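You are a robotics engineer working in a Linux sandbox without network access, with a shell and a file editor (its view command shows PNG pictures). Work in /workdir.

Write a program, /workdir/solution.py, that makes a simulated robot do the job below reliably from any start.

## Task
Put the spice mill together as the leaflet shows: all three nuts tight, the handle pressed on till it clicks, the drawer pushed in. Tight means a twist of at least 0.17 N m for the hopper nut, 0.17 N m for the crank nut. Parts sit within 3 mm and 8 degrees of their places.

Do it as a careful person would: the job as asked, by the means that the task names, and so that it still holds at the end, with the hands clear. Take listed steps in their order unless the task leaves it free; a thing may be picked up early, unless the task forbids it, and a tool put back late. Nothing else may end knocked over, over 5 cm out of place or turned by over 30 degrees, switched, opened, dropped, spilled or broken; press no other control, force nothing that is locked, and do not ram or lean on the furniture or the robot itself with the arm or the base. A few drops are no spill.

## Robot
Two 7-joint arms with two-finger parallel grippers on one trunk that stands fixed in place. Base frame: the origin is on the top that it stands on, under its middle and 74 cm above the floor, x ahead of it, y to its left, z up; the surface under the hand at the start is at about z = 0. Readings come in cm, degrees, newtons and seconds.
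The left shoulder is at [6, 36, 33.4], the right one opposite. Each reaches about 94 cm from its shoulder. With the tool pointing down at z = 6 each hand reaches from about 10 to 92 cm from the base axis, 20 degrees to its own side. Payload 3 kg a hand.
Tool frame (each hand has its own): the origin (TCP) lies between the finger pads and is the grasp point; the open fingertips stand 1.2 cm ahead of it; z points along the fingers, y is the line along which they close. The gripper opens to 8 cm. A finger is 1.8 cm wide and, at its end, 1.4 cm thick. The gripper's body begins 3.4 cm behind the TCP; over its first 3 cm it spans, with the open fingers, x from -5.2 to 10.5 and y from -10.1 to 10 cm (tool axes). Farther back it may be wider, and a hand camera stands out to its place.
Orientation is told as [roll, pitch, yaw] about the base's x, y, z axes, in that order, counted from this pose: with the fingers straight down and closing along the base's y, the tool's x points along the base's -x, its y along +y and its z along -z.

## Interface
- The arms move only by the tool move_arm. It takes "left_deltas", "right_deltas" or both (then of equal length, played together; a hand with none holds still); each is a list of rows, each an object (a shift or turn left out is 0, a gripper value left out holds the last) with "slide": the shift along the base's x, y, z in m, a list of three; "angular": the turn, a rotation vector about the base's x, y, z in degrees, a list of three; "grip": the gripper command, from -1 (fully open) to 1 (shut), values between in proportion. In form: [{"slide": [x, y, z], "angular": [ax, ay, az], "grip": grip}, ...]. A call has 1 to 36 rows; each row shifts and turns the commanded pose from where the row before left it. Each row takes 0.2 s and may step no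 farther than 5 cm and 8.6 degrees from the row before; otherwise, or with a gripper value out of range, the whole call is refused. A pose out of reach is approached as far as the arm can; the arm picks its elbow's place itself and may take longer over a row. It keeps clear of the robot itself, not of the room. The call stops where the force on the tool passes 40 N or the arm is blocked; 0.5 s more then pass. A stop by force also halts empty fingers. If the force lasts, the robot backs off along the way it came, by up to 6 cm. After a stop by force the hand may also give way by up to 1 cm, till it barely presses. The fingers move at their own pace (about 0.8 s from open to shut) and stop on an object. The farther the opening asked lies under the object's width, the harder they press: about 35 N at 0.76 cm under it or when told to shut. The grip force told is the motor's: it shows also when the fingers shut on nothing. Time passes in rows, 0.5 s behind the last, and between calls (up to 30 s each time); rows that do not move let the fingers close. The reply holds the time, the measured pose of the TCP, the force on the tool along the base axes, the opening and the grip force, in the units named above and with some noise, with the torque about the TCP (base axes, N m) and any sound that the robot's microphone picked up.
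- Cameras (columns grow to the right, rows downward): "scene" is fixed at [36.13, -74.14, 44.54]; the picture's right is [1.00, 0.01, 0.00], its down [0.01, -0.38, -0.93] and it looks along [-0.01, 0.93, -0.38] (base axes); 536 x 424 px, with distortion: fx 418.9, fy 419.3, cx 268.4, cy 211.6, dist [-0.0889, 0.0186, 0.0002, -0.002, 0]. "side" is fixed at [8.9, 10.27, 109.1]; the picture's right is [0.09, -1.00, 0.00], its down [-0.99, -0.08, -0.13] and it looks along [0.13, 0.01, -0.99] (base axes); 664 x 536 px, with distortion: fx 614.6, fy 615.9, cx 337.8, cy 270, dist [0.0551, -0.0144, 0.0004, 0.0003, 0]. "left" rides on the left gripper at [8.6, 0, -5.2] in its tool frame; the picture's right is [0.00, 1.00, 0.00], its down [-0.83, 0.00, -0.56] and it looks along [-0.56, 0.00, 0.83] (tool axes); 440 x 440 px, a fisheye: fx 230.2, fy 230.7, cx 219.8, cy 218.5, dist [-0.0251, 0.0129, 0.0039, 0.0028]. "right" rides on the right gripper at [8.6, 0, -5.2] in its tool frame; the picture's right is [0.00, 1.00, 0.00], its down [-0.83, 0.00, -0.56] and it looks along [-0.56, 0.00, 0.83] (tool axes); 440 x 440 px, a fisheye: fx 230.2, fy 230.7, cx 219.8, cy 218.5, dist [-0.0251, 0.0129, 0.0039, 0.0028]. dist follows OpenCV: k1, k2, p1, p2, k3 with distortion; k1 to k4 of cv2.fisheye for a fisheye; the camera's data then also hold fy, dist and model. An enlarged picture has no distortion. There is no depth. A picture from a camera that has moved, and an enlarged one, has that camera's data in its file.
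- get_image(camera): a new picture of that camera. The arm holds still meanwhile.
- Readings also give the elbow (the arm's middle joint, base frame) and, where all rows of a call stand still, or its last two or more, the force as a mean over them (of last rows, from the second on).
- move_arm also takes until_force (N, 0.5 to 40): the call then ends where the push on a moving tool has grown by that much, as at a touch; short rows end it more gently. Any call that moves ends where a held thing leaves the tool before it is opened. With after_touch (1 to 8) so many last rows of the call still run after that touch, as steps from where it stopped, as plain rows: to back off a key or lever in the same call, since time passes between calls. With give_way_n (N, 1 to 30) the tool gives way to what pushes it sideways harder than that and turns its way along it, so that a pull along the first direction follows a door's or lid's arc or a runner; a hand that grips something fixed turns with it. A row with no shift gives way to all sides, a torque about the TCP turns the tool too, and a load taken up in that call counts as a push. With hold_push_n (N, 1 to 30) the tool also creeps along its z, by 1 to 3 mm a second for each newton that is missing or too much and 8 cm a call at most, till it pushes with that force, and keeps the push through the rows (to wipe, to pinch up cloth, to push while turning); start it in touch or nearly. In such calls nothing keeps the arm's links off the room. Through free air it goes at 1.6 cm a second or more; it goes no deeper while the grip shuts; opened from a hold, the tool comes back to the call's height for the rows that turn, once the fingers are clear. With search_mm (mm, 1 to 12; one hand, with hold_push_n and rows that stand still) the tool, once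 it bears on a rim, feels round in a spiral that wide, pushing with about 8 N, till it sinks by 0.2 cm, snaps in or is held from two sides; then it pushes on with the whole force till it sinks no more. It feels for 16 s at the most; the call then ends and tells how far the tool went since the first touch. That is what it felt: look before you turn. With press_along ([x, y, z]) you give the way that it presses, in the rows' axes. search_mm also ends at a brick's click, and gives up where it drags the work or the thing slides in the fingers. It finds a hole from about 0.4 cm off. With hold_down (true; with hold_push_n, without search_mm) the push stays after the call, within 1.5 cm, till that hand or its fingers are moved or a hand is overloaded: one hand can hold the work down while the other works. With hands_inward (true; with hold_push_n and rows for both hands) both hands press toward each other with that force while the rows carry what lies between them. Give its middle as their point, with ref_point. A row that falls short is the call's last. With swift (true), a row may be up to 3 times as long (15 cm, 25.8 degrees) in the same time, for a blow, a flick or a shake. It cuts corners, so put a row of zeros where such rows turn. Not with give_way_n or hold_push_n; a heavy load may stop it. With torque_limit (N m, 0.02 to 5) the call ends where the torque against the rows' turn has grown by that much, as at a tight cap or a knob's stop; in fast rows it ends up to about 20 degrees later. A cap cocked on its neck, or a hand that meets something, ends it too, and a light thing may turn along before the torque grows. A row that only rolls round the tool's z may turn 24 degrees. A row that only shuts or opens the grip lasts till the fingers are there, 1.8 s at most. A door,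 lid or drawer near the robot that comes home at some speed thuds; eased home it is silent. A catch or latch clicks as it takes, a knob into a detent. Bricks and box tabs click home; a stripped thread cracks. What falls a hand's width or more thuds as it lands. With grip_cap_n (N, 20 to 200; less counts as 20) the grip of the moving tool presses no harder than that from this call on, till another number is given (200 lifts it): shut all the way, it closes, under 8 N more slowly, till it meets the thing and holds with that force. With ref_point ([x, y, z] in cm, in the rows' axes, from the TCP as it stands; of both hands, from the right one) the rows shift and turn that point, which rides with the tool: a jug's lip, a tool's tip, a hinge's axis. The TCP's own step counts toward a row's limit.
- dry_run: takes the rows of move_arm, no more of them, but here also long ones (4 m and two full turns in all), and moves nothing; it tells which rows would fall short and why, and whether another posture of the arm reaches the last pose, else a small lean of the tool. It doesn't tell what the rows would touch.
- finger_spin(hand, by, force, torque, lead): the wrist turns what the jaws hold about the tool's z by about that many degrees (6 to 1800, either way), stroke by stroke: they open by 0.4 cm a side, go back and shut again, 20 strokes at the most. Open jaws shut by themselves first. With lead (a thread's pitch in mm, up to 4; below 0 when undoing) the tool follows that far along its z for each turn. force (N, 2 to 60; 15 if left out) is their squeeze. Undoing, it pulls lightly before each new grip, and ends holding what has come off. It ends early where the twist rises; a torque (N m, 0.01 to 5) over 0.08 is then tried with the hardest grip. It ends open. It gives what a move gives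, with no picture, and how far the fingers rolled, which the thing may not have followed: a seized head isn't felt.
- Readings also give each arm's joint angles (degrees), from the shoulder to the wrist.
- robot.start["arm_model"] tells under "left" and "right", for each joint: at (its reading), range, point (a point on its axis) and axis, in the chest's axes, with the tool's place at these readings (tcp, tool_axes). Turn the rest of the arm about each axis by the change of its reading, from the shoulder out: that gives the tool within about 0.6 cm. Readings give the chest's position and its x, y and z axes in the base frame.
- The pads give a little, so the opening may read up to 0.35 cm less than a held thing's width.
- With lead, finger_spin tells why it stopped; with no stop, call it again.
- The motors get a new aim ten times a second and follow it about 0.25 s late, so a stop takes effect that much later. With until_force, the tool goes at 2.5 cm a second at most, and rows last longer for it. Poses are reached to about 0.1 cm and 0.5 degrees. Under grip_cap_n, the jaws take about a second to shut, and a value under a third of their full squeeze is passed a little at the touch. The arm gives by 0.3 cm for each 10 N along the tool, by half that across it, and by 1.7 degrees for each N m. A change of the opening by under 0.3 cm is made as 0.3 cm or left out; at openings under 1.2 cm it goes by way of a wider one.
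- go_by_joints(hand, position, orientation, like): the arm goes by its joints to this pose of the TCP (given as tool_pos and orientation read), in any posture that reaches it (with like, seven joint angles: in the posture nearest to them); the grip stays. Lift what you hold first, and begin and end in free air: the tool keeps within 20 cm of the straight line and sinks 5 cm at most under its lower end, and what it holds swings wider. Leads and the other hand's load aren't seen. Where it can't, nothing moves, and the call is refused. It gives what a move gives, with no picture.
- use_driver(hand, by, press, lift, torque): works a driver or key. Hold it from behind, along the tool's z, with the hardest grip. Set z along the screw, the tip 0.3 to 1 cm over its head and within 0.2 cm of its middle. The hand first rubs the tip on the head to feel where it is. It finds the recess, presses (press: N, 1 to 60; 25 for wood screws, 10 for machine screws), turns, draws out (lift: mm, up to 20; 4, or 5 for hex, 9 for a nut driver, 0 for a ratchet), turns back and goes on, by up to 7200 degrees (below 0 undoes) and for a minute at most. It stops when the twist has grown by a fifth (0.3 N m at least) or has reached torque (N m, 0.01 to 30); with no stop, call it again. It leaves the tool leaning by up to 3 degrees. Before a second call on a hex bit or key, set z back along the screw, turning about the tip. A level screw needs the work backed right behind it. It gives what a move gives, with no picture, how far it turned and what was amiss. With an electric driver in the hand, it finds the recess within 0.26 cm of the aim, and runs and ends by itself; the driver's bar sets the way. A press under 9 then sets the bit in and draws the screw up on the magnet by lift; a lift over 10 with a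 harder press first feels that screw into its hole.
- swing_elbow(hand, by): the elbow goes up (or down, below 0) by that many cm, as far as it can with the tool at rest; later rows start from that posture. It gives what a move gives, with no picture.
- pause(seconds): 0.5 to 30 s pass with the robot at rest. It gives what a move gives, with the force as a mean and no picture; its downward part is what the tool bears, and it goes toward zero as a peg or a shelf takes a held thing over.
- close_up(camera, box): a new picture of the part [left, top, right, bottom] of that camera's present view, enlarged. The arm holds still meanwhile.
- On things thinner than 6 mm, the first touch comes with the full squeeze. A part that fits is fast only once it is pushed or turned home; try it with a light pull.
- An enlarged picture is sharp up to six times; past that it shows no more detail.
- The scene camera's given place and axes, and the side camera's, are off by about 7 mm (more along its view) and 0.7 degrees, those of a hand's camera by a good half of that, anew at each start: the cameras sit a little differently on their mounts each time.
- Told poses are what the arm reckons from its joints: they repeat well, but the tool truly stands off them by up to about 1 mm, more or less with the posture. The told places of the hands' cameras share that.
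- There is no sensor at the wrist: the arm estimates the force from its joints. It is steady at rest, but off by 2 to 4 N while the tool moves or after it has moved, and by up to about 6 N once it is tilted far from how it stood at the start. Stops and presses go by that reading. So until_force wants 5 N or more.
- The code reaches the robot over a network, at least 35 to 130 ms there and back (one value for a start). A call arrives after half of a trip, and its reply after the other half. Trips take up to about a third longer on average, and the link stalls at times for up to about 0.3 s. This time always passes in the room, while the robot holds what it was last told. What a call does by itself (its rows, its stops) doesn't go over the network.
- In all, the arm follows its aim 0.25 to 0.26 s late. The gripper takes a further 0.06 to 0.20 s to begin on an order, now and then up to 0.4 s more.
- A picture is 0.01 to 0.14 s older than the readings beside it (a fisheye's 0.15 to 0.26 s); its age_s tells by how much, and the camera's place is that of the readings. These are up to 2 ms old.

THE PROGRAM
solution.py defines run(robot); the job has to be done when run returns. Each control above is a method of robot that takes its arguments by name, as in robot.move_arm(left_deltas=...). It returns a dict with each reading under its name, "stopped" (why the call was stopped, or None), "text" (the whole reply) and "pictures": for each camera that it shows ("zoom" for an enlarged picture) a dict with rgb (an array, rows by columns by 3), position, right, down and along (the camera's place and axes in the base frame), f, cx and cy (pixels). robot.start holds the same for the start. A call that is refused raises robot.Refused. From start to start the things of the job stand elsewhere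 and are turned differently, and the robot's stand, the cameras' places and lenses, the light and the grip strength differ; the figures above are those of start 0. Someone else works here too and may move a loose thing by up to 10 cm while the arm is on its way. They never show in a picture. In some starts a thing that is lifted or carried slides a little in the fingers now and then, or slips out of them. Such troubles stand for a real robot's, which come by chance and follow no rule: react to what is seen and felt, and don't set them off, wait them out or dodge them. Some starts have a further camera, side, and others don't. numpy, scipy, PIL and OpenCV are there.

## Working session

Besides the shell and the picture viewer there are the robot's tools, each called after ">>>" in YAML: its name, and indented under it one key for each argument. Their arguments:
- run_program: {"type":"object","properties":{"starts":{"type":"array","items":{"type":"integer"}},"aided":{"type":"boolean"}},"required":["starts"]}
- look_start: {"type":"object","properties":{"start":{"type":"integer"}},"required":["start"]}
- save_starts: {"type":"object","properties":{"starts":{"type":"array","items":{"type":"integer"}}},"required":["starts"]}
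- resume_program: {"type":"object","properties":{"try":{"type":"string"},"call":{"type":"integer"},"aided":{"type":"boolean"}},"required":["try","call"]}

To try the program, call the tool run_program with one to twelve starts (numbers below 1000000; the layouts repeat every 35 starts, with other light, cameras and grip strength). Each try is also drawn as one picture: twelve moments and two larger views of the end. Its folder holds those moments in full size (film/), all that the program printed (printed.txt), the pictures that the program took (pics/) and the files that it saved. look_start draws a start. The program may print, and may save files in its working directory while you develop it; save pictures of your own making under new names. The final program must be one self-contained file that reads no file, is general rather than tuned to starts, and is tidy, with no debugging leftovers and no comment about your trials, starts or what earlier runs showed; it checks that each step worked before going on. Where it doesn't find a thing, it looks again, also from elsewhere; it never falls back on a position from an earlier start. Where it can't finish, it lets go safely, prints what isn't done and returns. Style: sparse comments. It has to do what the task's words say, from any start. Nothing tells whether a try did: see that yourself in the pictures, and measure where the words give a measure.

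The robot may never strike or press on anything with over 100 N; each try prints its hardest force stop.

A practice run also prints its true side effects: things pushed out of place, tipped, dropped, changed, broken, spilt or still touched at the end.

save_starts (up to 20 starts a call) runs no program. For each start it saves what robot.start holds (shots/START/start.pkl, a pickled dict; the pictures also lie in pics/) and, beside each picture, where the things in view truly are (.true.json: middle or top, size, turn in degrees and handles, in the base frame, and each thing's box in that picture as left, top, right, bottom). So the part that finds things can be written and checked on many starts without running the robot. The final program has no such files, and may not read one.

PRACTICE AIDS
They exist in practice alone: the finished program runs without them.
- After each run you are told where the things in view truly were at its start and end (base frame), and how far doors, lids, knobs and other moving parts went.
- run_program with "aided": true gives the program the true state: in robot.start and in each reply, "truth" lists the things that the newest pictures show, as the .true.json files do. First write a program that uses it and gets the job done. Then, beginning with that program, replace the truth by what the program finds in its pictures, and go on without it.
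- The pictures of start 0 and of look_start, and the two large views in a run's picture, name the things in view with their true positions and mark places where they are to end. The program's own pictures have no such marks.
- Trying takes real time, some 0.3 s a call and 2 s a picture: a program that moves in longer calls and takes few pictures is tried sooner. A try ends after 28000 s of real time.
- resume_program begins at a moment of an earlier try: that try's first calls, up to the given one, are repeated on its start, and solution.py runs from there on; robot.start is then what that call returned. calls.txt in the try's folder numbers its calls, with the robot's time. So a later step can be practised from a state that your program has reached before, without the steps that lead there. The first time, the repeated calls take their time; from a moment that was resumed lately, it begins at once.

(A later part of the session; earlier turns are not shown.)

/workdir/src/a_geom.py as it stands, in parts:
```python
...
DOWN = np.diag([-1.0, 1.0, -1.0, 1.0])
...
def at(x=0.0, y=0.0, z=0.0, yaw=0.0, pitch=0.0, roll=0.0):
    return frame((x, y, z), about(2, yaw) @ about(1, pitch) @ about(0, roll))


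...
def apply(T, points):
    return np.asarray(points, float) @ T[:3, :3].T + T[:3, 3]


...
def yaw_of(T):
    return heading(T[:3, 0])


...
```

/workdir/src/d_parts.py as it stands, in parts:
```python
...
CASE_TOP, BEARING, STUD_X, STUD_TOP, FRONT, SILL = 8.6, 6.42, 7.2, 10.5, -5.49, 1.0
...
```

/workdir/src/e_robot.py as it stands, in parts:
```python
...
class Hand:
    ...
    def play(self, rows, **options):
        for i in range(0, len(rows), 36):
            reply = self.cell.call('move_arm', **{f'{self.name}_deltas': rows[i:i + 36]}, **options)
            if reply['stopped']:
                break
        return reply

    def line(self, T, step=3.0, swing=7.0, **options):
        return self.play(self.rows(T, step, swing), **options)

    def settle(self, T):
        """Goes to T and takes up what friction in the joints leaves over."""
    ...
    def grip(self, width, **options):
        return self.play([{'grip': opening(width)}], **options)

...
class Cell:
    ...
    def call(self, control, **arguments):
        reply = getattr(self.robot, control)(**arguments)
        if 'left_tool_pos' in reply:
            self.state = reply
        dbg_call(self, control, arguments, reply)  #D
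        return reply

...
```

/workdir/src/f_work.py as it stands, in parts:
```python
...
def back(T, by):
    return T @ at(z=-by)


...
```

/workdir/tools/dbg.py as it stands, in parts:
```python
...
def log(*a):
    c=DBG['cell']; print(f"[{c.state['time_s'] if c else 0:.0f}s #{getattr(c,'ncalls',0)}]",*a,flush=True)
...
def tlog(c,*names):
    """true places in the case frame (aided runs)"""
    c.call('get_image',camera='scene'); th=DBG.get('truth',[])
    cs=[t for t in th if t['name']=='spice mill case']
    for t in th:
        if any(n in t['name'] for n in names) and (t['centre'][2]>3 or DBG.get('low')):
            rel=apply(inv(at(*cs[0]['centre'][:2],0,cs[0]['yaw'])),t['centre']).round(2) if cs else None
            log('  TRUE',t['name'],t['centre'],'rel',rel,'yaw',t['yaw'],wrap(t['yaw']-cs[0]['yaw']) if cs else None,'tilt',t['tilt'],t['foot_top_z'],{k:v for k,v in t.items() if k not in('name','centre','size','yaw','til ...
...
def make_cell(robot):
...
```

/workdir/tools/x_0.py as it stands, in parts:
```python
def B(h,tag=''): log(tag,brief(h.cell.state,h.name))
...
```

```bash
cd /workdir; cat tools/dbg.py tools/x_0.py tools/x_1.py tools/x_2.py tools/lib.py tools/build.py tools/m.py
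```

```text
# ---- debugging (not in the final build)
import pickle, time
np.set_printoptions(suppress=True,linewidth=200)
DBG=dict(n=0,cell=None,save=True)
def fmt(T): return f"{T[:3,3].round(2)} ypr{Rotation.from_matrix(T[:3,:3]).as_euler('ZYX',degrees=True).round(1)}"
def log(*a):
    c=DBG['cell']; print(f"[{c.state['time_s'] if c else 0:.0f}s #{getattr(c,'ncalls',0)}]",*a,flush=True)
def overlay(v,items,screens=(),scale=1.0):
    g=np.clip(np.log(.5)/np.log(np.clip(np.median(v.rgb)/255,.05,.9)),.55,1.2)
    im=cv2.resize((255*(v.rgb[:,:,::-1]/255.)**g).astype(np.uint8),None,fx=scale,fy=scale,interpolation=cv2.INTER_CUBIC)
    for (mesh,T),col in zip(items,itertools.cycle([(255,255,0),(255,0,255),(0,255,0)])):
        p,_=traced(v,mesh,T,screens,130)
        for u in (v.project(apply(T,p))+.5)*scale-.5: cv2.circle(im,tuple((u*16).round().astype(int)),12,col,-1,cv2.LINE_AA,4)
    return im
def dbg(name,v,items=(),screens=(),**more):
    if not DBG['save']: return
    DBG['n']+=1; name=f"d{DBG['n']:03d}_{name.replace(' ','_')}"
    cv2.imwrite(name+'.png',overlay(v,items,screens))
    d=dict(rgb=v.rgb,told=v.told,mount=v.mount,focal=v.focal,centre=v.centre,lens=v.lens,dist=v.dist,poses=[T for _,T in items],**more)
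    pickle.dump(d,open(name+'.pkl','wb'))
def mkview(d,mount=None):
    T=d['told']; return View(dict(rgb=d['rgb'],position=T[:3,3],right=T[:3,0],down=T[:3,1],along=T[:3,2],f=d['focal'][0],fy=d['focal'][1],cx=d['centre'][0],cy=d['centre'][1],model=d.get('lens'),dist=d.get('dist')),d.get('mount',np.eye(4)) if mount is None else mount)
def brief(r,h):
    t=[l for l in r['text'].splitlines() if not l.startswith(('left_','right_','chest','time_s')) and 'joints allow' not in l]
    return f"pos{r[h+'_tool_pos']} o{r[h+'_orientation']} F{r[h+'_force']} M{r[h+'_moment']} w{r[h+'_width']} g{r[h+'_grip_force']}"
TRUE={'spice mill case':(CASE,at()),'mill hopper':(HOPPER,at()),'burr spindle':(SPINDLE,at(z=.8)),'spindle holder':(HOLDER,at()),'burr ring':(RING,at()),'spindle collar':(COLLAR,at()),'hopper nut':(NUT,at()),'crank nut':(CAP,at()),'crank handle':(HANDLE,at(-1.75,0,1.4,pitch=94)),'mill crank':(CRANK,at(-3.58)),'mill drawer':(DRAWER,at(0,-3.25)),'mill leaflet':(LEAFLET,at(0,-9.6))}
def true_parts(things):
    P={}
    for t in things:
        k,o=TRUE[t['name']]; n=k.name if k.name not in P else k.name+' 2'
        P[n]=Part(k,at(*t['centre'][:2],0,t['yaw'])@o)
    if 'holder' not in P and 'spindle' in P: P['holder']=Part(HOLDER,P['spindle'].pose@at(z=-.8))
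    return P
def dbg_call(cell,control,arguments,reply):
    DBG['cell']=cell; cell.ncalls=getattr(cell,'ncalls',0)+1
    if 'left_tool_pos' in reply:
        t=[l for l in reply['text'].splitlines() if not l.startswith(('left_','right_','chest','time_s')) and 'joints allow' not in l]
        if t: log(control,'says',t)
    if 'truth' in reply: DBG['truth']=reply['truth']['things'] if isinstance(reply['truth'],dict) else reply['truth']
def tlog(c,*names):
    """true places in the case frame (aided runs)"""
    c.call('get_image',camera='scene'); th=DBG.get('truth',[])
    cs=[t for t in th if t['name']=='spice mill case']
    for t in th:
        if any(n in t['name'] for n in names) and (t['centre'][2]>3 or DBG.get('low')):
            rel=apply(inv(at(*cs[0]['centre'][:2],0,cs[0]['yaw'])),t['centre']).round(2) if cs else None
            log('  TRUE',t['name'],t['centre'],'rel',rel,'yaw',t['yaw'],wrap(t['yaw']-cs[0]['yaw']) if cs else None,'tilt',t['tilt'],t['foot_top_z'],{k:v for k,v in t.items() if k not in('name','centre','size','yaw','tilt','foot_top_z','box')})
KINDS={k.name:k for k in (CASE,HOLDER,SPINDLE,RING,HOPPER,NUT,COLLAR,CRANK,CAP,HANDLE,DRAWER,LEAFLET)}
def checkpoint(c,name):
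    c.call('pause',seconds=.5)
    st=c.robot.start
    d=dict(model=c.model,lenses={n:dict(rgb=np.zeros((2,2,3),np.uint8),size=v.size,told=v.told,focal=v.focal,centre=v.centre,lens=v.lens,dist=v.dist) for n,v in c.lenses.items()},
           parts={n:(p.kind.name,p.pose,p.seat) for n,p in c.parts.items()},ncalls=c.ncalls,
           hands=[(h.mount,h.home,next((n for n,p in c.parts.items() if p is h.held),None),h.grasp) for h in c.hands])
    pickle.dump(d,open(f'ck_{name}.pkl','wb')); log('CHECKPOINT',name)
def make_cell(robot):
    if RESUME is None:
        c=Cell(robot); c.model={k:robot.start[k] for k in('arm_model','chest position')}; return c
    import base64; d=pickle.loads(base64.b64decode(RESUME))
    robot.start.update(d['model']); robot.start['pictures']={}
    c=Cell(robot); c.model=d['model']; c.ncalls=d['ncalls']
    for n,l in d['lenses'].items(): c.lenses[n]=mkview(l); c.lenses[n].size=l['size']
    for n,(k,pose,seat) in d['parts'].items(): c.parts[n]=Part(KINDS[k],pose); c.parts[n].seat=seat
    for h,(h.mount,h.home,held,h.grasp) in zip(c.hands,d['hands']): h.held=c.parts.get(held)
    return c
RESUME=None
def B(h,tag=''): log(tag,brief(h.cell.state,h.name))
def snap(h,tag,pts,m=3,items=()):
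    v=h.zoom(pts,m); dbg(tag,v,items,tool=h.pose,w=h.width)
def drop_in(c,part,grasps,opened,high,near,short=0.0,seats=None,force=8):
    seats=seats or turned(SEATS[part.kind],part.kind.period)
    t=time.time()
    h,G,seat,q1,q2=choose(c,part,grasps,opened,seats,lambda T:[shifted(T,high*Z),shifted(T,(short+.4)*Z)])
    log('plan took',round(time.time()-t,1))
    take(h,part,G,opened,q1)
    h.travel(q2,shifted(seat_pose(h,seat),high*Z))
    sight(h,c.parts['case']); inspect(h)
    h.settle(shifted(seat_pose(h,seat),near*Z))
    sight(h,c.parts['case'],.4); inspect(h)
    h.settle(shifted(seat_pose(h,seat),near*Z)); B(h,'aligned')
    h.line(shifted(seat_pose(h,seat),short*Z),.15,until_force=force); B(h,'lowered')
    log('left to go',(h.pose[:3,3]-seat_pose(h,seat)[:3,3]).round(2))
    inspect(h)
    return h,seat
def spindle_look(h,c):
    sp=c.parts['spindle']; v=h.zoom(apply(sp.pose,[(0,0,3),(0,0,10.8)]),1.5); sc=screens_for(h,sp)
    s,T=refine([v],SPINDLE.mesh,sp.pose,(.02,.02,.1,3,3,10),.5,sc,pivot=(0,0,.6)); dbg('lean',v,[(SPINDLE.mesh,T)],sc,tool=h.pose)
    log('spindle',round(s,2),fmt(inv(c.parts['case'].pose)@T),'tip',apply(inv(c.parts['case'].pose)@T,(0,0,10.8)).round(2))
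def roll(h,a,step=20):
    n=int(abs(a)/step)+1; return [{'angular':list(h.pose[:3,2]*a/n)}]*n
def B(h,tag=''): log(tag,brief(h.cell.state,h.name))
def snap(h,tag,pts,m=3,items=()):
    v=h.zoom(pts,m); dbg(tag,v,items,tool=h.pose,w=h.width)
def drop_in(c,part,grasps,opened,high,near,short=0.0,seats=None,force=8):
    seats=seats or turned(SEATS[part.kind],part.kind.period)
    t=time.time()
    h,G,seat,q1,q2=choose(c,part,grasps,opened,seats,lambda T:[shifted(T,high*Z),shifted(T,(short+.4)*Z)])
    log('plan took',round(time.time()-t,1))
    take(h,part,G,opened,q1)
    h.travel(q2,shifted(seat_pose(h,seat),high*Z))
    sight(h,c.parts['case']); inspect(h)
    h.settle(shifted(seat_pose(h,seat),near*Z))
    sight(h,c.parts['case'],.4); inspect(h)
    h.settle(shifted(seat_pose(h,seat),near*Z)); B(h,'aligned')
    h.line(shifted(seat_pose(h,seat),short*Z),.15,until_force=force); B(h,'lowered')
    log('left to go',(h.pose[:3,3]-seat_pose(h,seat)[:3,3]).round(2))
    inspect(h)
    return h,seat
def spindle_look(h,c):
    sp=c.parts['spindle']; v=h.zoom(apply(sp.pose,[(0,0,3),(0,0,10.8)]),1.5); sc=screens_for(h,sp)
    s,T=refine([v],SPINDLE.mesh,sp.pose,(.02,.02,.1,3,3,10),.5,sc,pivot=(0,0,.6)); dbg('lean',v,[(SPINDLE.mesh,T)],sc,tool=h.pose)
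    log('spindle',round(s,2),fmt(inv(c.parts['case'].pose)@T),'tip',apply(inv(c.parts['case'].pose)@T,(0,0,10.8)).round(2))
def run(robot):
    c=make_cell(robot)
    th=robot.start['truth']; th=th['things'] if isinstance(th,dict) else th
    c.parts=P=true_parts(th); log(list(P))
    for h in c.hands: park(h)
    for h in c.hands[::-1]: calibrate(h)
    checkpoint(c,'cal')
    h,seat=drop_in(c,P['spindle'],grasp_at(z=8),3,5,1.5,-.1)
    let_go(h,2.5,seat); h.line(back(h.pose,7)); spindle_look(h,c); tlog(c,'spindle','case')
    checkpoint(c,'spindle')
    h,seat=drop_in(c,P['burr ring'],grasp_at(z=2.0,yaws=range(30,390,60),pitch=45),5.6,10.5,2.3,1.2)
    let_go(h,5.2,seat); h.line(shifted(back(h.pose,5),4*Z)); spindle_look(h,c); sight(h,P['burr ring']); tlog(c,'burr','case')
    checkpoint(c,'ring')
    h,seat=drop_in(c,P['hopper'],grasp_at(z=4.65,yaws=(0,180)),2.5,9,3.7,-.1)
    let_go(h,2.4,seat); h.line(back(h.pose,7)); spindle_look(h,c); sight(h,P['hopper']); tlog(c,'burr','case','mill hopper')
    checkpoint(c,'hopper')
def run(robot):
    c=make_cell(robot); L,R=c.hands; P=c.parts; h=R; done=357
    mid=at(*apply(P['case'].pose,(STUD_X,0,0))[:2],0,yaw_of(P['case'].pose)+180)
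    for i in range(40):
        z=max(9.72-done/3600,9.07)+1.4
        A=mid@at(z=z,yaw=45)@DOWN; d=A[:3,3]-h.pose[:3,3]; a=wrap(yaw_of(h.pose)-yaw_of(A))
        h.play([{'grip':opening(3.3)}]+roll(h,a)+[{'slide':list(d/100)},{'grip':1}]); m0=h.read('moment')[2]; y0=yaw_of(h.pose)
        r=h.play(roll(h,90,15),torque_limit=.45); d=wrap(y0-yaw_of(h.pose)); done+=d; log(i,round(done),'m0',m0,brief(r,'right'))
        if done>1700: tlog(c,'hopper nut')
        if r['stopped']: break
        if 2000<done<2095: checkpoint(c,'near')
    tlog(c,'hopper nut','case'); checkpoint(c,'snug')
    for i in range(12):
        h.play(roll(h,3)+[{'slide':[0,0,0]}]*8); B(h,'step')
        if i%3==2: tlog(c,'hopper nut')
    h.grip(3.3); h.line(back(h.pose,7))
import sys,glob,pickle,json,os
sys.path.insert(0,'/workdir/tools')
import build
exec(compile(build.source(False),'src','exec'))
from mont import mont
TRUTH=json.load(open('/workdir/truth_all.json'))
def loadd(pat): return [pickle.load(open(f,'rb')) for f in sorted(glob.glob(pat))]
def show(ims,cols=4,w=440,name='m'): cv2.imwrite(f'/workdir/v/{name}.png',mont([cv2.resize(i,(w,w*i.shape[0]//i.shape[1])) for i in ims],cols,w))
class Stub:
    class Refused(Exception): pass
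    def __init__(self,s): self.start=pickle.load(open(f'/workdir/shots/{s%35}/start.pkl','rb'))
def offline(s,ck=None):
    c=Cell(Stub(s)); c.state=dict(c.state); c.parts=true_parts(TRUTH[str(s%35)])
    for h in c.hands: setq(h,h.home)
    if ck:
        d=pickle.load(open(ck,'rb'))
        for n,(k,pose,seat) in d['parts'].items(): c.parts[n]=Part(KINDS[k],pose); c.parts[n].seat=seat
    return c
def setq(h,q):
    T=h.arm.tool(q); s=h.cell.state; s[h.name+'_joint angles']=list(q); s[h.name+'_tool_pos']=list(T[:3,3])
    s[h.name+'_orientation']=list(Rotation.from_matrix((T@DOWN)[:3,:3]).as_euler('xyz',degrees=True))
import sys,glob,re
final='--final' in sys.argv
extra=[a for a in sys.argv[1:] if a.endswith('.py')]
ck=[a for a in sys.argv[1:] if a.endswith('.pkl')]
def source(final=False,extra=()):
    s=''.join(open(f).read() for f in sorted(glob.glob('/workdir/src/*.py')))
    if final: s=''.join(l for l in s.splitlines(True) if not l.rstrip().endswith('#D'))
    else: s+=open('/workdir/tools/dbg.py').read()+''.join(open(f).read() for f in extra)
    return s.rstrip()+'\n'
if __name__=='__main__':
    s=source(final,extra)
    if ck:
        import base64,pickle; b=open(ck[0],'rb').read(); s=s.replace('RESUME=None','RESUME='+repr(base64.b64encode(b))); print('resume at call',pickle.loads(b)['ncalls'])
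    compile(s,'solution.py','exec'); open('/workdir/solution.py','w').write(s); print(len(s.splitlines()),'lines')
import sys,glob,os
sys.path.insert(0,'/workdir/tools')
from mont import *
# usage: m.py dir cols width gamma names...
d,cols,w,g=sys.argv[1],int(sys.argv[2]),int(sys.argv[3]),float(sys.argv[4])
ims=[]
for n in sys.argv[5:]:
    for f in sorted(glob.glob(f'{d}/{n}.png')):
        im=(255*(cv2.imread(f)/255.)**g).astype(np.uint8)
        im=cv2.resize(im,(w,int(im.shape[0]*w/im.shape[1])),interpolation=cv2.INTER_AREA if w<im.shape[1] else cv2.INTER_CUBIC)
        cv2.putText(im,f.replace(d,'')[:-4][-28:],(3,14),0,0.45,(0,255,255),1); ims.append(im)
cv2.imwrite('/workdir/v/m.png',mont(ims,cols,w))
```

View /workdir/v/map.png

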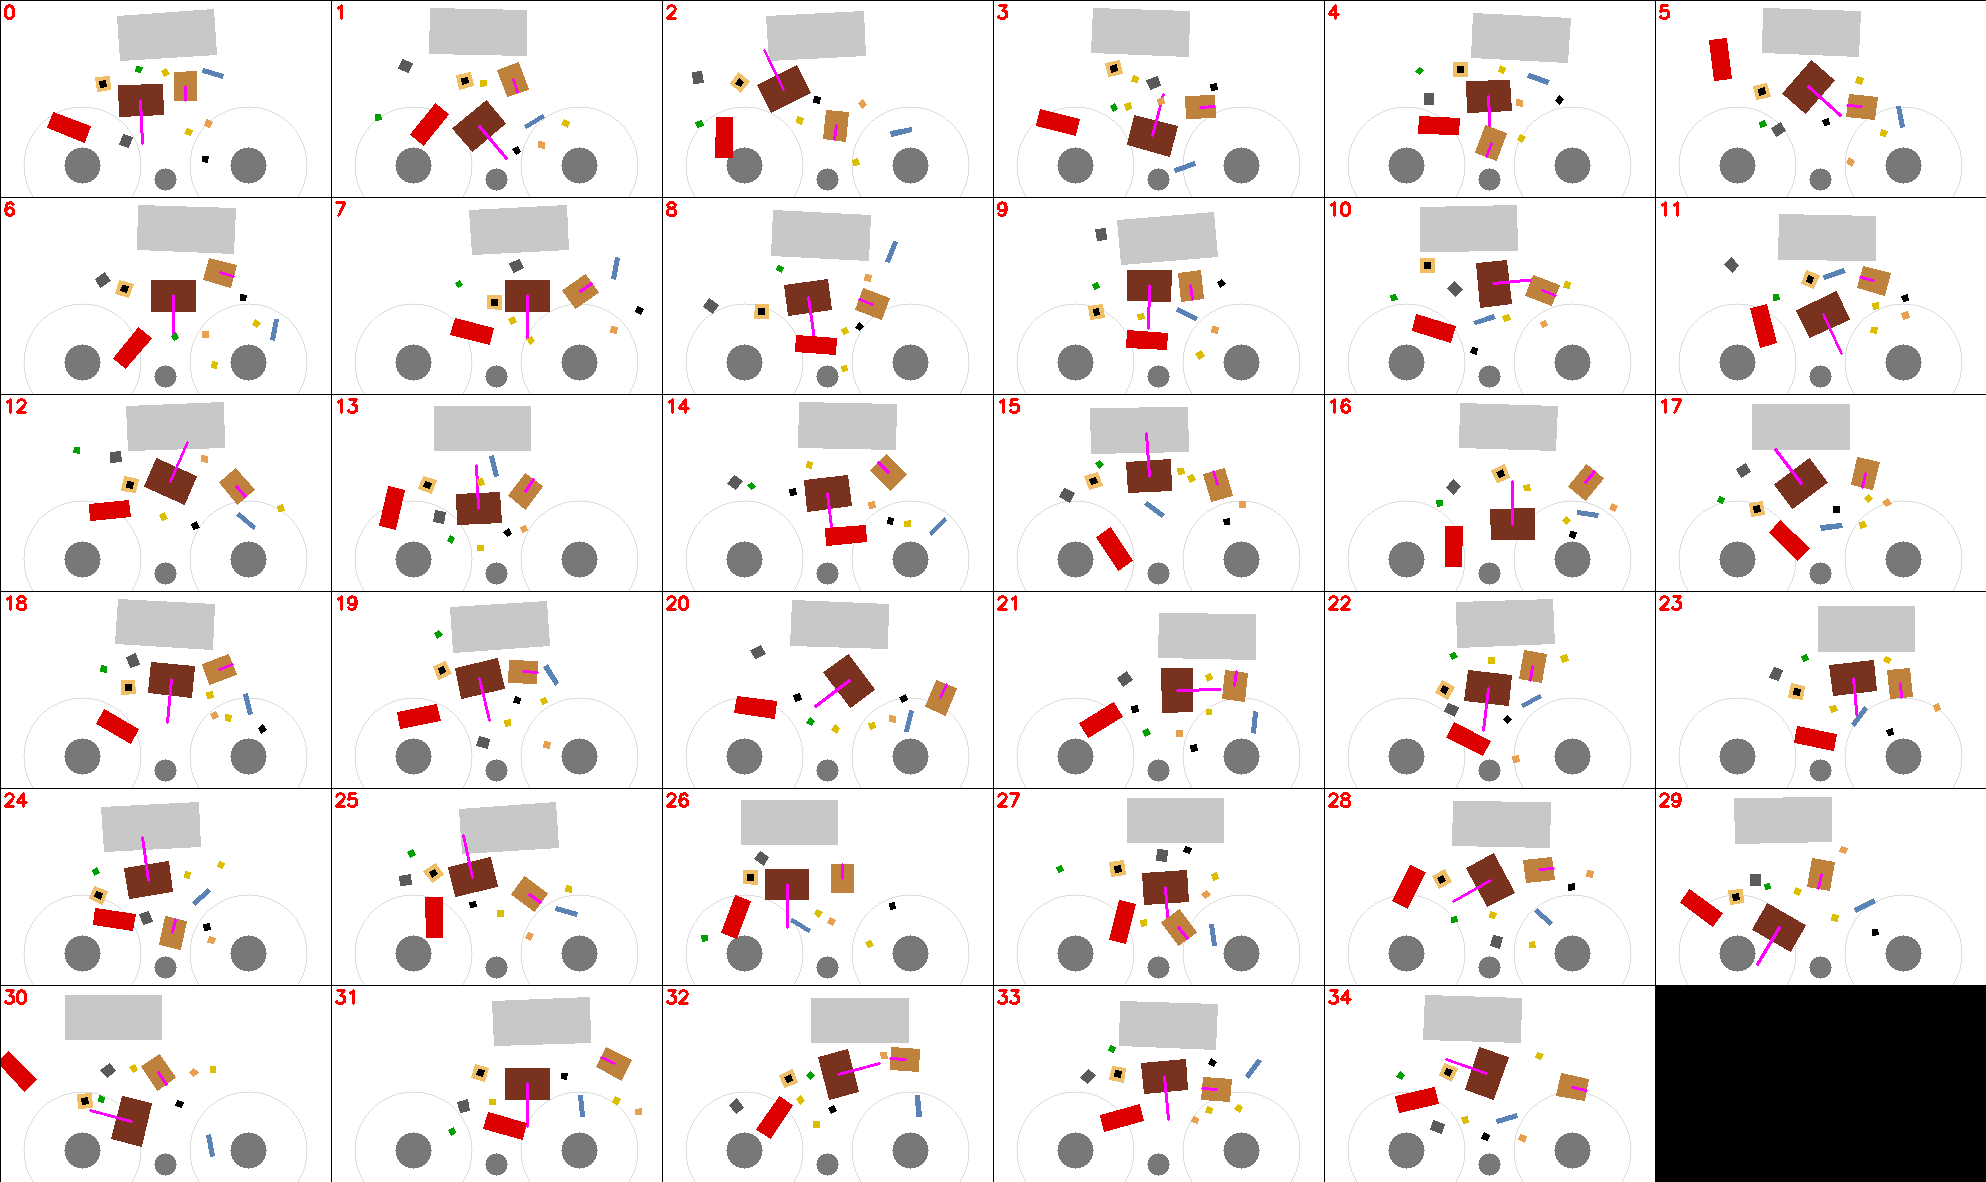

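```bash
cd /workdir; ls runs/016_start18 runs/016_start18/film | head -80; tail -40 runs/016_start18/printed.txt | cut -c1-260
```

```text
runs/016_start18:
calls.txt
ck_near.pkl
ck_snug.pkl
film
film.png
pics
printed.txt
solution.py

runs/016_start18/film:
00_155s.png
01_175s.png
02_197s.png
03_219s.png
04_246s.png
05_271s.png
06_283s.png
07_294s.png
08_307s.png
09_316s.png
10_330s.png
11_341s.png
[243s #188] 9 1258 m0 -0.12 pos[38.66, -9.66, 10.79] o[-0.9, 1.3, 39.1] F[5.5, -5.7, 0.9] M[0.24, 0.0, -0.11] w2.42 g35.2
[248s #190] 10 1349 m0 -0.03 pos[38.67, -9.67, 10.74] o[-0.8, 1.3, 39.1] F[5.5, -3.5, 1.2] M[0.16, -0.06, -0.1] w2.42 g35.1
[254s #192] 11 1439 m0 -0.09 pos[38.65, -9.66, 10.77] o[-0.9, 1.1, 39.0] F[4.9, -6.7, 1.7] M[0.35, 0.07, -0.05] w2.41 g35.6
[260s #194] 12 1530 m0 -0.05 pos[38.69, -9.67, 10.71] o[-1.0, 1.0, 39.2] F[4.7, -2.4, 2.1] M[0.25, 0.03, -0.02] w2.41 g34.8
[266s #196] 13 1621 m0 -0.22 pos[38.67, -9.67, 10.7] o[-0.9, 0.3, 39.2] F[7.3, -5.1, 0.3] M[0.2, 0.05, -0.1] w2.39 g34.9
[271s #198] 14 1711 m0 -0.03 pos[38.69, -9.69, 10.73] o[-1.0, -0.2, 39.2] F[5.2, -7.1, 1.2] M[0.17, -0.04, -0.22] w2.38 g35.4
[271s #199]   TRUE hopper nut [38.5, -9.8, 9.9] rel [7.14 0.07 9.9 ] yaw -153.0 -56.0 tilt 0 [9.2, 10.5] {}
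[277s #201] 15 1801 m0 -0.15 pos[38.65, -9.67, 10.6] o[-1.3, -0.6, 39.4] F[7.7, -4.2, 1.7] M[0.04, 0.17, -0.07] w2.38 g34.8
[277s #202]   TRUE hopper nut [38.5, -9.8, 9.9] rel [7.14 0.07 9.9 ] yaw 115.0 -148.0 tilt 0 [9.2, 10.5] {}
[283s #204] 16 1892 m0 -0.14 pos[38.63, -9.68, 10.64] o[-1.6, -0.2, 39.0] F[4.4, -6.0, 1.2] M[0.15, 0.0, -0.08] w2.38 g35.2
[283s #205]   TRUE hopper nut [38.5, -9.8, 9.8] rel [7.14 0.07 9.8 ] yaw 24.0 121.0 tilt 0 [9.2, 10.5] {}
[288s #207] 17 1982 m0 -0.14 pos[38.59, -9.71, 10.53] o[-1.9, -0.4, 39.5] F[3.2, -7.0, 1.5] M[0.09, -0.01, -0.08] w2.38 g34.5
[288s #208]   TRUE hopper nut [38.5, -9.8, 9.8] rel [7.14 0.07 9.8 ] yaw -65.0 32.0 tilt 0 [9.1, 10.5] {}
[294s #210] 18 2072 m0 -0.05 pos[38.65, -9.7, 10.56] o[-1.9, 0.1, 38.9] F[2.1, -7.3, 2.1] M[0.29, 0.09, -0.2] w2.38 g35.3
[294s #211]   TRUE hopper nut [38.5, -9.8, 9.8] rel [7.14 0.07 9.8 ] yaw -156.0 -59.0 tilt 0 [9.1, 10.4] {}
[295s #212] CHECKPOINT near
[301s #214] 19 2161 m0 -0.09 pos[38.69, -9.68, 10.51] o[-1.8, 0.2, 39.5] F[1.2, -5.5, 1.0] M[0.05, 0.09, 0.07] w2.38 g35.0
[301s #215]   TRUE hopper nut [38.5, -9.8, 9.8] rel [ 7.16 -0.03  9.8 ] yaw 116.0 -147.0 tilt 0 [9.1, 10.4] {}
[307s #217] move_arm says ['stopped in row 7 (right hand): the torque grew by the amount asked; the commanded pose is now the measured one']
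[307s #217] 20 2238 m0 -0.11 pos[38.81, -9.44, 10.64] o[-1.3, 0.7, 52.6] F[-0.7, 0.2, 1.6] M[0.24, 0.1, -0.12] w2.38 g35.2
[307s #218]   TRUE hopper nut [38.5, -9.8, 9.7] rel [ 7.16 -0.03  9.7 ] yaw 101.0 -162.0 tilt 0 [9.1, 10.4] {}
[307s #219]   TRUE spice mill case [39.4, -2.7, 5.3] rel [-0.   0.   5.3] yaw -97.0 0.0 tilt 0 [0.0, 10.5] {}
[307s #219]   TRUE hopper nut [38.5, -9.8, 9.7] rel [ 7.16 -0.03  9.7 ] yaw 101.0 -162.0 tilt 0 [9.1, 10.4] {}
[308s #220] CHECKPOINT snug
[311s #221] step pos[38.82, -9.46, 10.64] o[-1.2, 0.8, 50.0] F[0.2, -2.0, 1.9] M[0.38, 0.23, 0.07] w2.38 g35.0
[313s #222] step pos[38.85, -9.46, 10.63] o[-1.5, 0.7, 47.0] F[3.4, -1.6, 1.3] M[0.28, -0.02, -0.06] w2.4 g35.3
[316s #223] step pos[38.86, -9.47, 10.65] o[-1.3, 0.7, 44.1] F[2.4, -2.6, 1.6] M[0.4, 0.17, 0.18] w2.41 g34.7
[316s #224]   TRUE hopper nut [38.5, -9.8, 9.7] rel [ 7.16 -0.03  9.7 ] yaw 101.0 -162.0 tilt 0 [9.1, 10.4] {}
[318s #225] step pos[38.84, -9.52, 10.66] o[-1.5, 0.5, 41.0] F[-0.1, -2.6, 1.7] M[0.33, 0.15, 0.12] w2.42 g34.6
[321s #226] step pos[38.9, -9.5, 10.66] o[-1.4, 0.5, 37.7] F[3.7, -3.5, 2.0] M[0.45, 0.08, 0.17] w2.41 g35.2
[323s #227] step pos[38.89, -9.52, 10.67] o[-1.6, 0.5, 34.6] F[3.1, -3.9, 1.9] M[0.44, 0.19, -0.05] w2.41 g34.7
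[323s #228]   TRUE hopper nut [38.5, -9.8, 9.7] rel [ 7.16 -0.03  9.7 ] yaw 101.0 -162.0 tilt 0 [9.1, 10.4] {}
[326s #229] step pos[38.88, -9.56, 10.67] o[-1.5, 0.5, 31.7] F[-0.4, -4.5, 2.2] M[0.23, -0.07, -0.11] w2.39 g35.0
[328s #230] step pos[38.87, -9.63, 10.64] o[-1.4, -0.3, 29.0] F[-0.5, -6.0, 1.8] M[0.19, -0.41, -0.01] w2.38 g35.1
[330s #231] step pos[38.77, -9.65, 10.64] o[-1.3, -0.7, 26.7] F[-2.0, -10.0, 2.4] M[0.45, -0.48, 0.48] w2.36 g35.3
[330s #232]   TRUE hopper nut [38.5, -9.8, 9.7] rel [7.14 0.07 9.7 ] yaw 101.0 -162.0 tilt 0 [9.1, 10.4] {}
[333s #233] step pos[38.64, -9.65, 10.64] o[-1.4, -0.9, 24.5] F[-6.4, -9.9, 4.0] M[0.69, -0.6, 0.8] w2.36 g35.0
[335s #234] step pos[38.49, -9.64, 10.63] o[-1.1, -1.3, 21.9] F[-10.4, -9.5, 5.1] M[0.88, -0.77, 1.06] w2.36 g35.1
[338s #235] step pos[38.45, -9.68, 10.67] o[-1.0, -1.2, 19.0] F[-13.5, -11.4, 7.2] M[1.18, -0.9, 1.13] w2.38 g35.2
[338s #236]   TRUE hopper nut [38.4, -9.7, 9.8] rel [7.16 0.1  9.8 ] yaw 99.0 -163.0 tilt 0 [9.1, 10.5] {}
```

```bash
cd /workdir; cat > tools/x_2.py <<'E'
def run(robot):
    c=make_cell(robot); L,R=c.hands; P=c.parts; h=R
    mid=at(*apply(P['case'].pose,(STUD_X,0,0))[:2],0,yaw_of(P['case'].pose)+180)
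    for i in range(5):
        A=mid@at(z=9.1+1.0,yaw=45)@DOWN
        h.grip(3.3); h.line(A); h.settle(A); B(h,'back')
        r=c.call('finger_spin',hand='right',by=80,force=30,torque=0.2 if i<3 else 0.6,lead=1); B(h,'spun'); tlog(c,'hopper nut')
    for i in range(2):
        A=mid@at(z=9.1+1.0,yaw=45)@DOWN
        h.grip(3.3); h.line(A); h.settle(A)
        ms=[]
        for sh in (3.3,0):
            h.grip(sh); ms=[]
            for k in range(8):
                r=h.play([{'angular':[0,0,-5]}]*2); ms.append(r['right_moment'][2])
            log(sh,ms,np.mean(ms)); B(h); h.grip(3.3); h.line(A)
        tlog(c,'hopper nut')
    h.grip(3.3); h.line(back(h.pose,7))
E
python3 tools/build.py tools/x_0.py tools/x_2.py runs/016_start18/ck_near.pkl
```

```text
resume at call 212
1117 lines
```

>>> resume_program:
  try: "016_start18"
  call: 212
  aided: true

```text
start 18: the program ran to its end; ended at 408 s after 107 calls; force stops 11, the hardest at 44 N; side effects: none; picture: runs/017_start18/film.png
truly, at the start (base frame, cm): spice mill case middle [39.4, -2.6, 5.3], turned -96.0 degrees; burr spindle middle [36.2, 16.2, 6.2], turned -88.0 degrees; burr ring middle [47.6, 14.1, 1.2], turned 113.0 degrees; mill hopper middle [19.0, 20.9, 2.3], turned 60.0 degrees; spindle collar middle [44.1, 26.8, 0.6], turned 174.0 degrees; mill crank middle [28.8, -35.9, 1.2], turned 15.0 degrees; mill drawer middle [43.9, -23.3, 1.9], turned 21.0 degrees; hopper nut middle [32.8, -19.4, 0.7], turned 101.0 degrees; hopper nut middle [22.7, -27.3, 0.7], turned 83.0 degrees; crank nut middle [18.0, -42.0, 1.0], turned 37.0 degrees; crank handle middle [24.0, -21.3, 1.3], turned 124.0 degrees; mill leaflet middle [63.5, 0.1, 13.3], turned -93.0 degrees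; spindle holder middle [36.2, 16.2, 0.9], turned -88.0 degrees
truly, at the end (base frame, cm): spice mill case middle [39.4, -2.7, 5.3], turned -97.0 degrees; burr spindle middle [39.4, -2.7, 10.8], turned -99.0 degrees; mill hopper middle [39.3, -2.7, 10.9], turned 84.0 degrees; spindle collar middle [44.1, 26.8, 0.6], turned 174.0 degrees; mill crank middle [28.8, -35.9, 1.2], turned 15.0 degrees; mill drawer middle [43.9, -23.3, 1.9], turned 21.0 degrees; hopper nut middle [38.6, -9.8, 9.7], turned 96.0 degrees; hopper nut middle [22.7, -27.3, 0.7], turned 83.0 degrees; crank nut middle [18.0, -42.0, 1.0], turned 37.0 degrees; crank handle middle [24.0, -21.3, 1.3], turned 124.0 degrees; mill leaflet middle [63.5, 0.1, 13.3], turned -93.0 degrees; spindle holder middle [36.1, 16.2, 0.9], turned -88.0 degrees
82s #294] move_arm says ['stops so far: 9, the hardest at 44 N']
[382s #295] move_arm says ['stops so far: 9, the hardest at 44 N']
[383s #296] move_arm says ['stops so far: 9, the hardest at 44 N']
[384s #297] move_arm says ['stops so far: 10, the hardest at 44 N', 'stopped in row 2 (right hand): the force on the tool passed its limit at 40 N (the readings are from after the stop); the commanded pose is now the measured one']
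[385s #298] move_arm says ['stops so far: 10, the hardest at 44 N']
[386s #299] move_arm says ['stops so far: 10, the hardest at 44 N']
[387s #300] move_arm says ['stops so far: 10, the hardest at 44 N']
[388s #301] move_arm says ['stops so far: 10, the hardest at 44 N']
[389s #302] move_arm says ['stops so far: 10, the hardest at 44 N']
[390s #303] move_arm says ['stops so far: 10, the hardest at 44 N']
[390s #303] 3.3 [-0.05, -0.04, -0.06, -0.03, -0.09, -0.13, 0.04, -0.06] -0.0525
[390s #303]  pos[38.87, -9.76, 10.36] o[0.1, -0.1, 58.5] F[-0.4, -0.8, 2.6] M[0.05, -0.13, -0.06] w3.31 g0.1
[391s #304] move_arm says ['stops so far: 10, the hardest at 44 N']
[394s #305] move_arm says ['stops so far: 10, the hardest at 44 N']
[395s #306] move_arm says ['stops so far: 10, the hardest at 44 N']
[396s #307] move_arm says ['stops so far: 10, the hardest at 44 N']
[397s #308] move_arm says ['stops so far: 10, the hardest at 44 N']
[398s #309] move_arm says ['stops so far: 10, the hardest at 44 N']
[399s #310] move_arm says ['stops so far: 10, the hardest at 44 N']
[400s #311] move_arm says ['stops so far: 10, the hardest at 44 N']
[401s #312] move_arm says ['stops so far: 10, the hardest at 44 N']
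[402s #313] move_arm says ['stops so far: 10, the hardest at 44 N']
[403s #314] move_arm says ['stops so far: 10, the hardest at 44 N']
[403s #314] 0 [0.07, 0.43, 0.27, 0.06, 0.45, 0.18, -0.04, 0.31] 0.21625
[403s #314]  pos[38.66, -9.71, 10.36] o[0.0, 0.0, 49.9] F[-3.0, -2.5, 9.9] M[-0.05, -0.22, 0.31] w2.38 g35.1
[405s #315] move_arm says ['stops so far: 10, the hardest at 44 N']
[406s #316] move_arm says ['stops so far: 11, the hardest at 44 N', 'stopped in row 2 (right hand): the force on the tool passed its limit at 40 N (the readings are from after the stop); the commanded pose is now the measured one']
[406s #317]   TRUE hopper nut [38.6, -9.8, 9.7] rel [7.14 0.07 9.7 ] yaw 96.0 -167.0 tilt 0 [9.1, 10.4] {}
[407s #318] move_arm says ['stops so far: 11, the hardest at 44 N']
[408s #319] move_arm says ['stops so far: 11, the hardest at 44 N']
```

```bash
cd /workdir; grep -v "says \['stops so far: [0-9]*, the hardest at [0-9]* N'\]" runs/017_start18/printed.txt | cut -c1-420 | head -50
```

```text
[304s #219] back pos[38.72, -9.6, 10.34] o[-0.1, 0.0, 129.1] F[-3.1, 6.9, 28.3] M[-0.19, 0.35, -0.17] w3.28 g0.2
[305s #220] finger_spin says ['stops so far: 1, the hardest at 40 N', 'stopped: the force on the tool passed its limit at 40 N (the readings are from after the stop); the commanded pose is now the measured one', 'fingers rolled: 0.0', 'strokes: 0']
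[305s #220] spun pos[38.49, -9.79, 10.35] o[-0.1, 0.0, 129.3] F[1.3, 1.0, 0.9] M[0.03, 0.09, 0.01] w2.39 g23.7
[305s #221]   TRUE hopper nut [38.5, -9.8, 9.8] rel [7.14 0.07 9.8 ] yaw -156.0 -59.0 tilt 0 [9.1, 10.4] {}
[308s #223] move_arm says ['stops so far: 2, the hardest at 40 N', 'stopped in row 1 (right hand): the force on the tool passed its limit at 40 N (the readings are from after the stop); the commanded pose is now the measured one']
[312s #228] back pos[38.75, -9.63, 10.35] o[-0.1, 0.1, 129.3] F[-1.1, -5.7, 26.6] M[0.18, 0.21, -0.06] w3.44 g1.5
[313s #229] finger_spin says ['stops so far: 3, the hardest at 40 N', 'stopped: the force on the tool passed its limit at 40 N (the readings are from after the stop); the commanded pose is now the measured one', 'fingers rolled: 0.0', 'strokes: 0']
[313s #229] spun pos[38.62, -9.71, 10.35] o[0.0, 0.0, 129.4] F[-1.9, -3.8, 2.4] M[0.24, 0.1, 0.05] w2.69 g2.0
[313s #230]   TRUE hopper nut [38.5, -9.8, 9.8] rel [7.14 0.07 9.8 ] yaw -156.0 -59.0 tilt 0 [9.1, 10.4] {}
[319s #237] back pos[38.77, -9.58, 10.36] o[-0.1, 0.0, 129.4] F[5.2, 1.2, 31.5] M[-0.13, 0.43, -0.07] w3.2 g0.1
[320s #238] finger_spin says ['stops so far: 4, the hardest at 44 N', 'stopped: the force on the tool passed its limit at 44 N (the readings are from after the stop); the commanded pose is now the measured one', 'fingers rolled: 0.0', 'strokes: 0']
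[320s #238] spun pos[38.55, -9.75, 10.34] o[0.0, 0.0, 129.4] F[-2.6, -2.6, 15.4] M[0.0, -0.18, -0.07] w2.92 g0.5
[320s #239]   TRUE hopper nut [38.5, -9.9, 9.8] rel [7.24 0.08 9.8 ] yaw -156.0 -59.0 tilt 0 [9.1, 10.4] {}
[327s #246] back pos[38.76, -9.62, 10.37] o[-0.1, 0.0, 129.2] F[0.6, -3.7, 32.5] M[-0.19, 0.17, -0.19] w3.32 g0.8
[328s #247] finger_spin says ['stops so far: 5, the hardest at 44 N', 'stopped: the force on the tool passed its limit at 40 N (the readings are from after the stop); the commanded pose is now the measured one', 'fingers rolled: 0.0', 'strokes: 0']
[328s #247] spun pos[38.53, -9.72, 10.35] o[0.0, 0.0, 129.3] F[0.8, -1.6, 2.2] M[0.21, -0.02, -0.09] w3.16 g0.1
[328s #248]   TRUE hopper nut [38.5, -9.9, 9.8] rel [7.24 0.08 9.8 ] yaw -156.0 -59.0 tilt 0 [9.1, 10.4] {}
[333s #255] back pos[38.72, -9.63, 10.34] o[-0.1, -0.1, 129.1] F[-5.2, -1.0, 30.4] M[0.08, 0.18, -0.05] w3.2 g1.3
[341s #256] finger_spin says ['stops so far: 5, the hardest at 44 N', 'fingers rolled: 80.0', 'strokes: 2']
[341s #256] spun pos[38.56, -9.78, 10.37] o[0.0, -0.1, 48.7] F[0.0, -1.5, 1.5] M[0.19, -0.06, -0.13] w3.78 g0.0
[341s #257]   TRUE hopper nut [38.5, -9.9, 9.8] rel [7.24 0.08 9.8 ] yaw 124.0 -139.0 tilt 0 [9.1, 10.4] {}
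[345s #259] move_arm says ['stops so far: 6, the hardest at 44 N', 'stopped in row 12 (right hand): the force on the tool passed its limit at 40 N (the readings are from after the stop); the commanded pose is now the measured one']
[353s #268] move_arm says ['stops so far: 7, the hardest at 44 N', 'stopped in row 2 (right hand): the force on the tool passed its limit at 40 N (the readings are from after the stop); the commanded pose is now the measured one']
[358s #273] 3.3 [-0.15, -0.06, -0.07, -0.07, -0.19, -0.06, -0.06, -0.04] -0.0875
[358s #273]  pos[38.76, -9.95, 10.38] o[0.0, -0.2, 52.7] F[0.5, -2.3, 0.6] M[0.24, 0.12, -0.04] w3.29 g0.1
[362s #275] move_arm says ['stops so far: 8, the hardest at 44 N', 'stopped in row 11 (right hand): the force on the tool passed its limit at 40 N (the readings are from after the stop); the commanded pose is now the measured one']
[371s #284] 0 [0.21, 0.08, -0.19, 0.2, 0.11, 0.1, -0.16, 0.24] 0.07375000000000001
[371s #284]  pos[38.75, -9.61, 10.36] o[0.0, 0.2, 48.1] F[2.0, -2.1, 0.3] M[0.17, 0.09, 0.24] w2.41 g35.4
[375s #286] move_arm says ['stops so far: 9, the hardest at 44 N', 'stopped in row 12 (right hand): the force on the tool passed its limit at 40 N (the readings are from after the stop); the commanded pose is now the measured one']
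[375s #287]   TRUE hopper nut [38.5, -9.8, 9.7] rel [ 7.16 -0.03  9.7 ] yaw 100.0 -163.0 tilt 0 [9.1, 10.4] {}
[384s #297] move_arm says ['stops so far: 10, the hardest at 44 N', 'stopped in row 2 (right hand): the force on the tool passed its limit at 40 N (the readings are from after the stop); the commanded pose is now the measured one']
[390s #303] 3.3 [-0.05, -0.04, -0.06, -0.03, -0.09, -0.13, 0.04, -0.06] -0.0525
[390s #303]  pos[38.87, -9.76, 10.36] o[0.1, -0.1, 58.5] F[-0.4, -0.8, 2.6] M[0.05, -0.13, -0.06] w3.31 g0.1
[403s #314] 0 [0.07, 0.43, 0.27, 0.06, 0.45, 0.18, -0.04, 0.31] 0.21625
[403s #314]  pos[38.66, -9.71, 10.36] o[0.0, 0.0, 49.9] F[-3.0, -2.5, 9.9] M[-0.05, -0.22, 0.31] w2.38 g35.1
[406s #316] move_arm says ['stops so far: 11, the hardest at 44 N', 'stopped in row 2 (right hand): the force on the tool passed its limit at 40 N (the readings are from after the stop); the commanded pose is now the measured one']
[406s #317]   TRUE hopper nut [38.6, -9.8, 9.7] rel [7.14 0.07 9.7 ] yaw 96.0 -167.0 tilt 0 [9.1, 10.4] {}
```

```bash
cd /workdir; sed -i "s/'time_s')) and 'joints allow' not in l\]/'time_s','stops so far')) and 'joints allow' not in l]/" tools/dbg.py; cat > tools/x_2.py <<'E'
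def run(robot):
    c=make_cell(robot); L,R=c.hands; P=c.parts; h=R
    mid=at(38.54,-9.76,0,yaw_of(P['case'].pose)+180)
    for i,tq in enumerate((.2,.2,.2,.3,.45)):
        A=mid@at(z=9.1+1.45,yaw=45)@DOWN
        h.grip(3.3); h.line(A); h.settle(A); B(h,'back')
        r=c.call('finger_spin',hand='right',by=80,force=30,torque=tq,lead=1); B(h,'spun'); tlog(c,'hopper nut')
    for i in range(1):
        A=mid@at(z=9.1+1.45,yaw=45)@DOWN
        h.grip(3.3); h.line(A); h.settle(A)
        for sh in (3.3,0):
            h.grip(sh); ms=[]
            for k in range(20):
                r=h.play([{'angular':[0,0,-4]}]); ms.append(r['right_moment'][2])
            log(sh,ms,np.mean(ms)); B(h); h.grip(3.3); h.line(A)
        tlog(c,'hopper nut')
    h.grip(3.3); h.line(back(h.pose,7))
E
python3 tools/build.py tools/x_0.py tools/x_2.py runs/016_start18/ck_near.pkl
```

```text
resume at call 212
1116 lines
```

>>> resume_program:
  try: "016_start18"
  call: 212
  aided: true

```text
start 18: the program ran to its end; ended at 429 s after 89 calls; force stops 0; side effects: none; picture: runs/018_start18/film.png
truly, at the start (base frame, cm): spice mill case middle [39.4, -2.6, 5.3], turned -96.0 degrees; burr spindle middle [36.2, 16.2, 6.2], turned -88.0 degrees; burr ring middle [47.6, 14.1, 1.2], turned 113.0 degrees; mill hopper middle [19.0, 20.9, 2.3], turned 60.0 degrees; spindle collar middle [44.1, 26.8, 0.6], turned 174.0 degrees; mill crank middle [28.8, -35.9, 1.2], turned 15.0 degrees; mill drawer middle [43.9, -23.3, 1.9], turned 21.0 degrees; hopper nut middle [32.8, -19.4, 0.7], turned 101.0 degrees; hopper nut middle [22.7, -27.3, 0.7], turned 83.0 degrees; crank nut middle [18.0, -42.0, 1.0], turned 37.0 degrees; crank handle middle [24.0, -21.3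, 1.3], turned 124.0 degrees; mill leaflet middle [63.5, 0.1, 13.3], turned -93.0 degrees; spindle holder middle [36.2, 16.2, 0.9], turned -88.0 degrees
truly, at the end (base frame, cm): spice mill case middle [39.3, -2.7, 5.3], turned -97.0 degrees; burr spindle middle [39.4, -2.7, 10.8], turned -99.0 degrees; mill hopper middle [39.4, -2.7, 10.9], turned 84.0 degrees; spindle collar middle [44.1, 26.8, 0.6], turned 174.0 degrees; mill crank middle [28.8, -35.9, 1.2], turned 15.0 degrees; mill drawer middle [43.9, -23.3, 1.9], turned 21.0 degrees; hopper nut middle [38.5, -9.8, 9.7], turned 101.0 degrees; hopper nut middle [22.7, -27.3, 0.7], turned 83.0 degrees; crank nut middle [18.0, -42.0, 1.0], turned 37.0 degrees; crank handle middle [24.0, -21.3, 1.3], turned 124.0 degrees; mill leaflet middle [63.5, 0.1, 13.3], turned -93.0 degrees; spindle holder middle [36.1, 16.2, 0.9], turned -88.0 degrees
el [7.14 0.07 9.8 ] yaw 124.0 -139.0 tilt 0 [9.1, 10.4] {}
[320s #228] back pos[38.54, -9.74, 10.53] o[-0.1, -0.4, 129.3] F[0.5, -1.0, 1.5] M[0.23, -0.03, -0.09] w3.28 g0.1
[333s #229] finger_spin says ['fingers rolled: 31.0', 'strokes: 2', 'stopped: the twist at the wrist rose to the torque asked for']
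[333s #229] spun pos[38.49, -9.78, 10.59] o[-0.1, -0.3, 124.4] F[0.2, -0.6, 1.4] M[0.06, -0.09, -0.08] w3.78 g0.0
[333s #230]   TRUE hopper nut [38.5, -9.8, 9.8] rel [7.14 0.07 9.8 ] yaw 109.0 -154.0 tilt 0 [9.1, 10.4] {}
[339s #237] back pos[38.51, -9.77, 10.55] o[0.0, 0.0, 129.0] F[-0.9, -2.4, 1.1] M[0.31, -0.17, -0.11] w3.28 g0.1
[351s #238] finger_spin says ['fingers rolled: 2.0', 'strokes: 2', 'stopped: the twist at the wrist rose to the torque asked for']
[351s #238] spun pos[38.46, -9.77, 10.52] o[0.0, -0.1, 122.0] F[0.0, -0.6, 0.9] M[0.09, -0.17, -0.05] w3.78 g0.0
[351s #239]   TRUE hopper nut [38.5, -9.8, 9.8] rel [7.14 0.07 9.8 ] yaw 107.0 -156.0 tilt 0 [9.1, 10.4] {}
[354s #242] back pos[38.51, -9.77, 10.58] o[0.0, -0.1, 129.1] F[-0.9, -1.3, 1.2] M[0.07, -0.11, -0.09] w3.28 g0.1
[366s #243] finger_spin says ['fingers rolled: 11.0', 'strokes: 2', 'stopped: the twist at the wrist rose to the torque asked for']
[366s #243] spun pos[38.49, -9.8, 10.55] o[-0.1, 0.0, 118.0] F[0.1, -2.0, 1.1] M[0.1, -0.05, 0.04] w3.78 g0.1
[366s #244]   TRUE hopper nut [38.5, -9.8, 9.7] rel [7.14 0.07 9.7 ] yaw 106.0 -157.0 tilt 0 [9.1, 10.4] {}
[369s #247] back pos[38.54, -9.73, 10.55] o[-0.1, 0.0, 129.3] F[0.1, -1.5, 1.1] M[0.21, -0.11, -0.11] w3.28 g0.0
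[378s #248] finger_spin says ['fingers rolled: 80.0', 'strokes: 2']
[378s #248] spun pos[38.55, -9.77, 10.54] o[0.1, 0.2, 49.2] F[-0.7, -0.9, 1.5] M[0.18, -0.11, -0.14] w3.83 g0.1
[378s #249]   TRUE hopper nut [38.5, -9.8, 9.7] rel [7.14 0.07 9.7 ] yaw 105.0 -158.0 tilt 0 [9.1, 10.4] {}
[400s #273] 3.3 [0.02, -0.1, -0.15, 0.02, -0.07, -0.01, -0.08, -0.03, -0.13, -0.04, -0.03, 0.08, 0.03, -0.01, -0.13, -0.05, 0.0, -0.01, -0.05, -0.01] -0.0375
[400s #273]  pos[38.58, -9.77, 10.53] o[-0.3, 0.0, 49.1] F[0.7, -0.4, -0.2] M[0.03, -0.01, -0.01] w3.34 g0.1
[422s #296] 0 [-0.1, 0.12, 0.32, 0.27, 0.21, 0.15, 0.17, -0.08, -0.05, -0.07, 0.06, 0.23, -0.02, -0.06, 0.02, 0.0, -0.12, 0.09, 0.18, 0.22] 0.07699999999999999
[422s #296]  pos[38.59, -9.73, 10.61] o[0.0, 0.1, 49.6] F[-0.6, -2.6, 1.2] M[0.34, -0.14, 0.22] w2.39 g34.8
[427s #299]   TRUE hopper nut [38.5, -9.8, 9.7] rel [7.14 0.07 9.7 ] yaw 101.0 -162.0 tilt 0 [9.1, 10.4] {}
```

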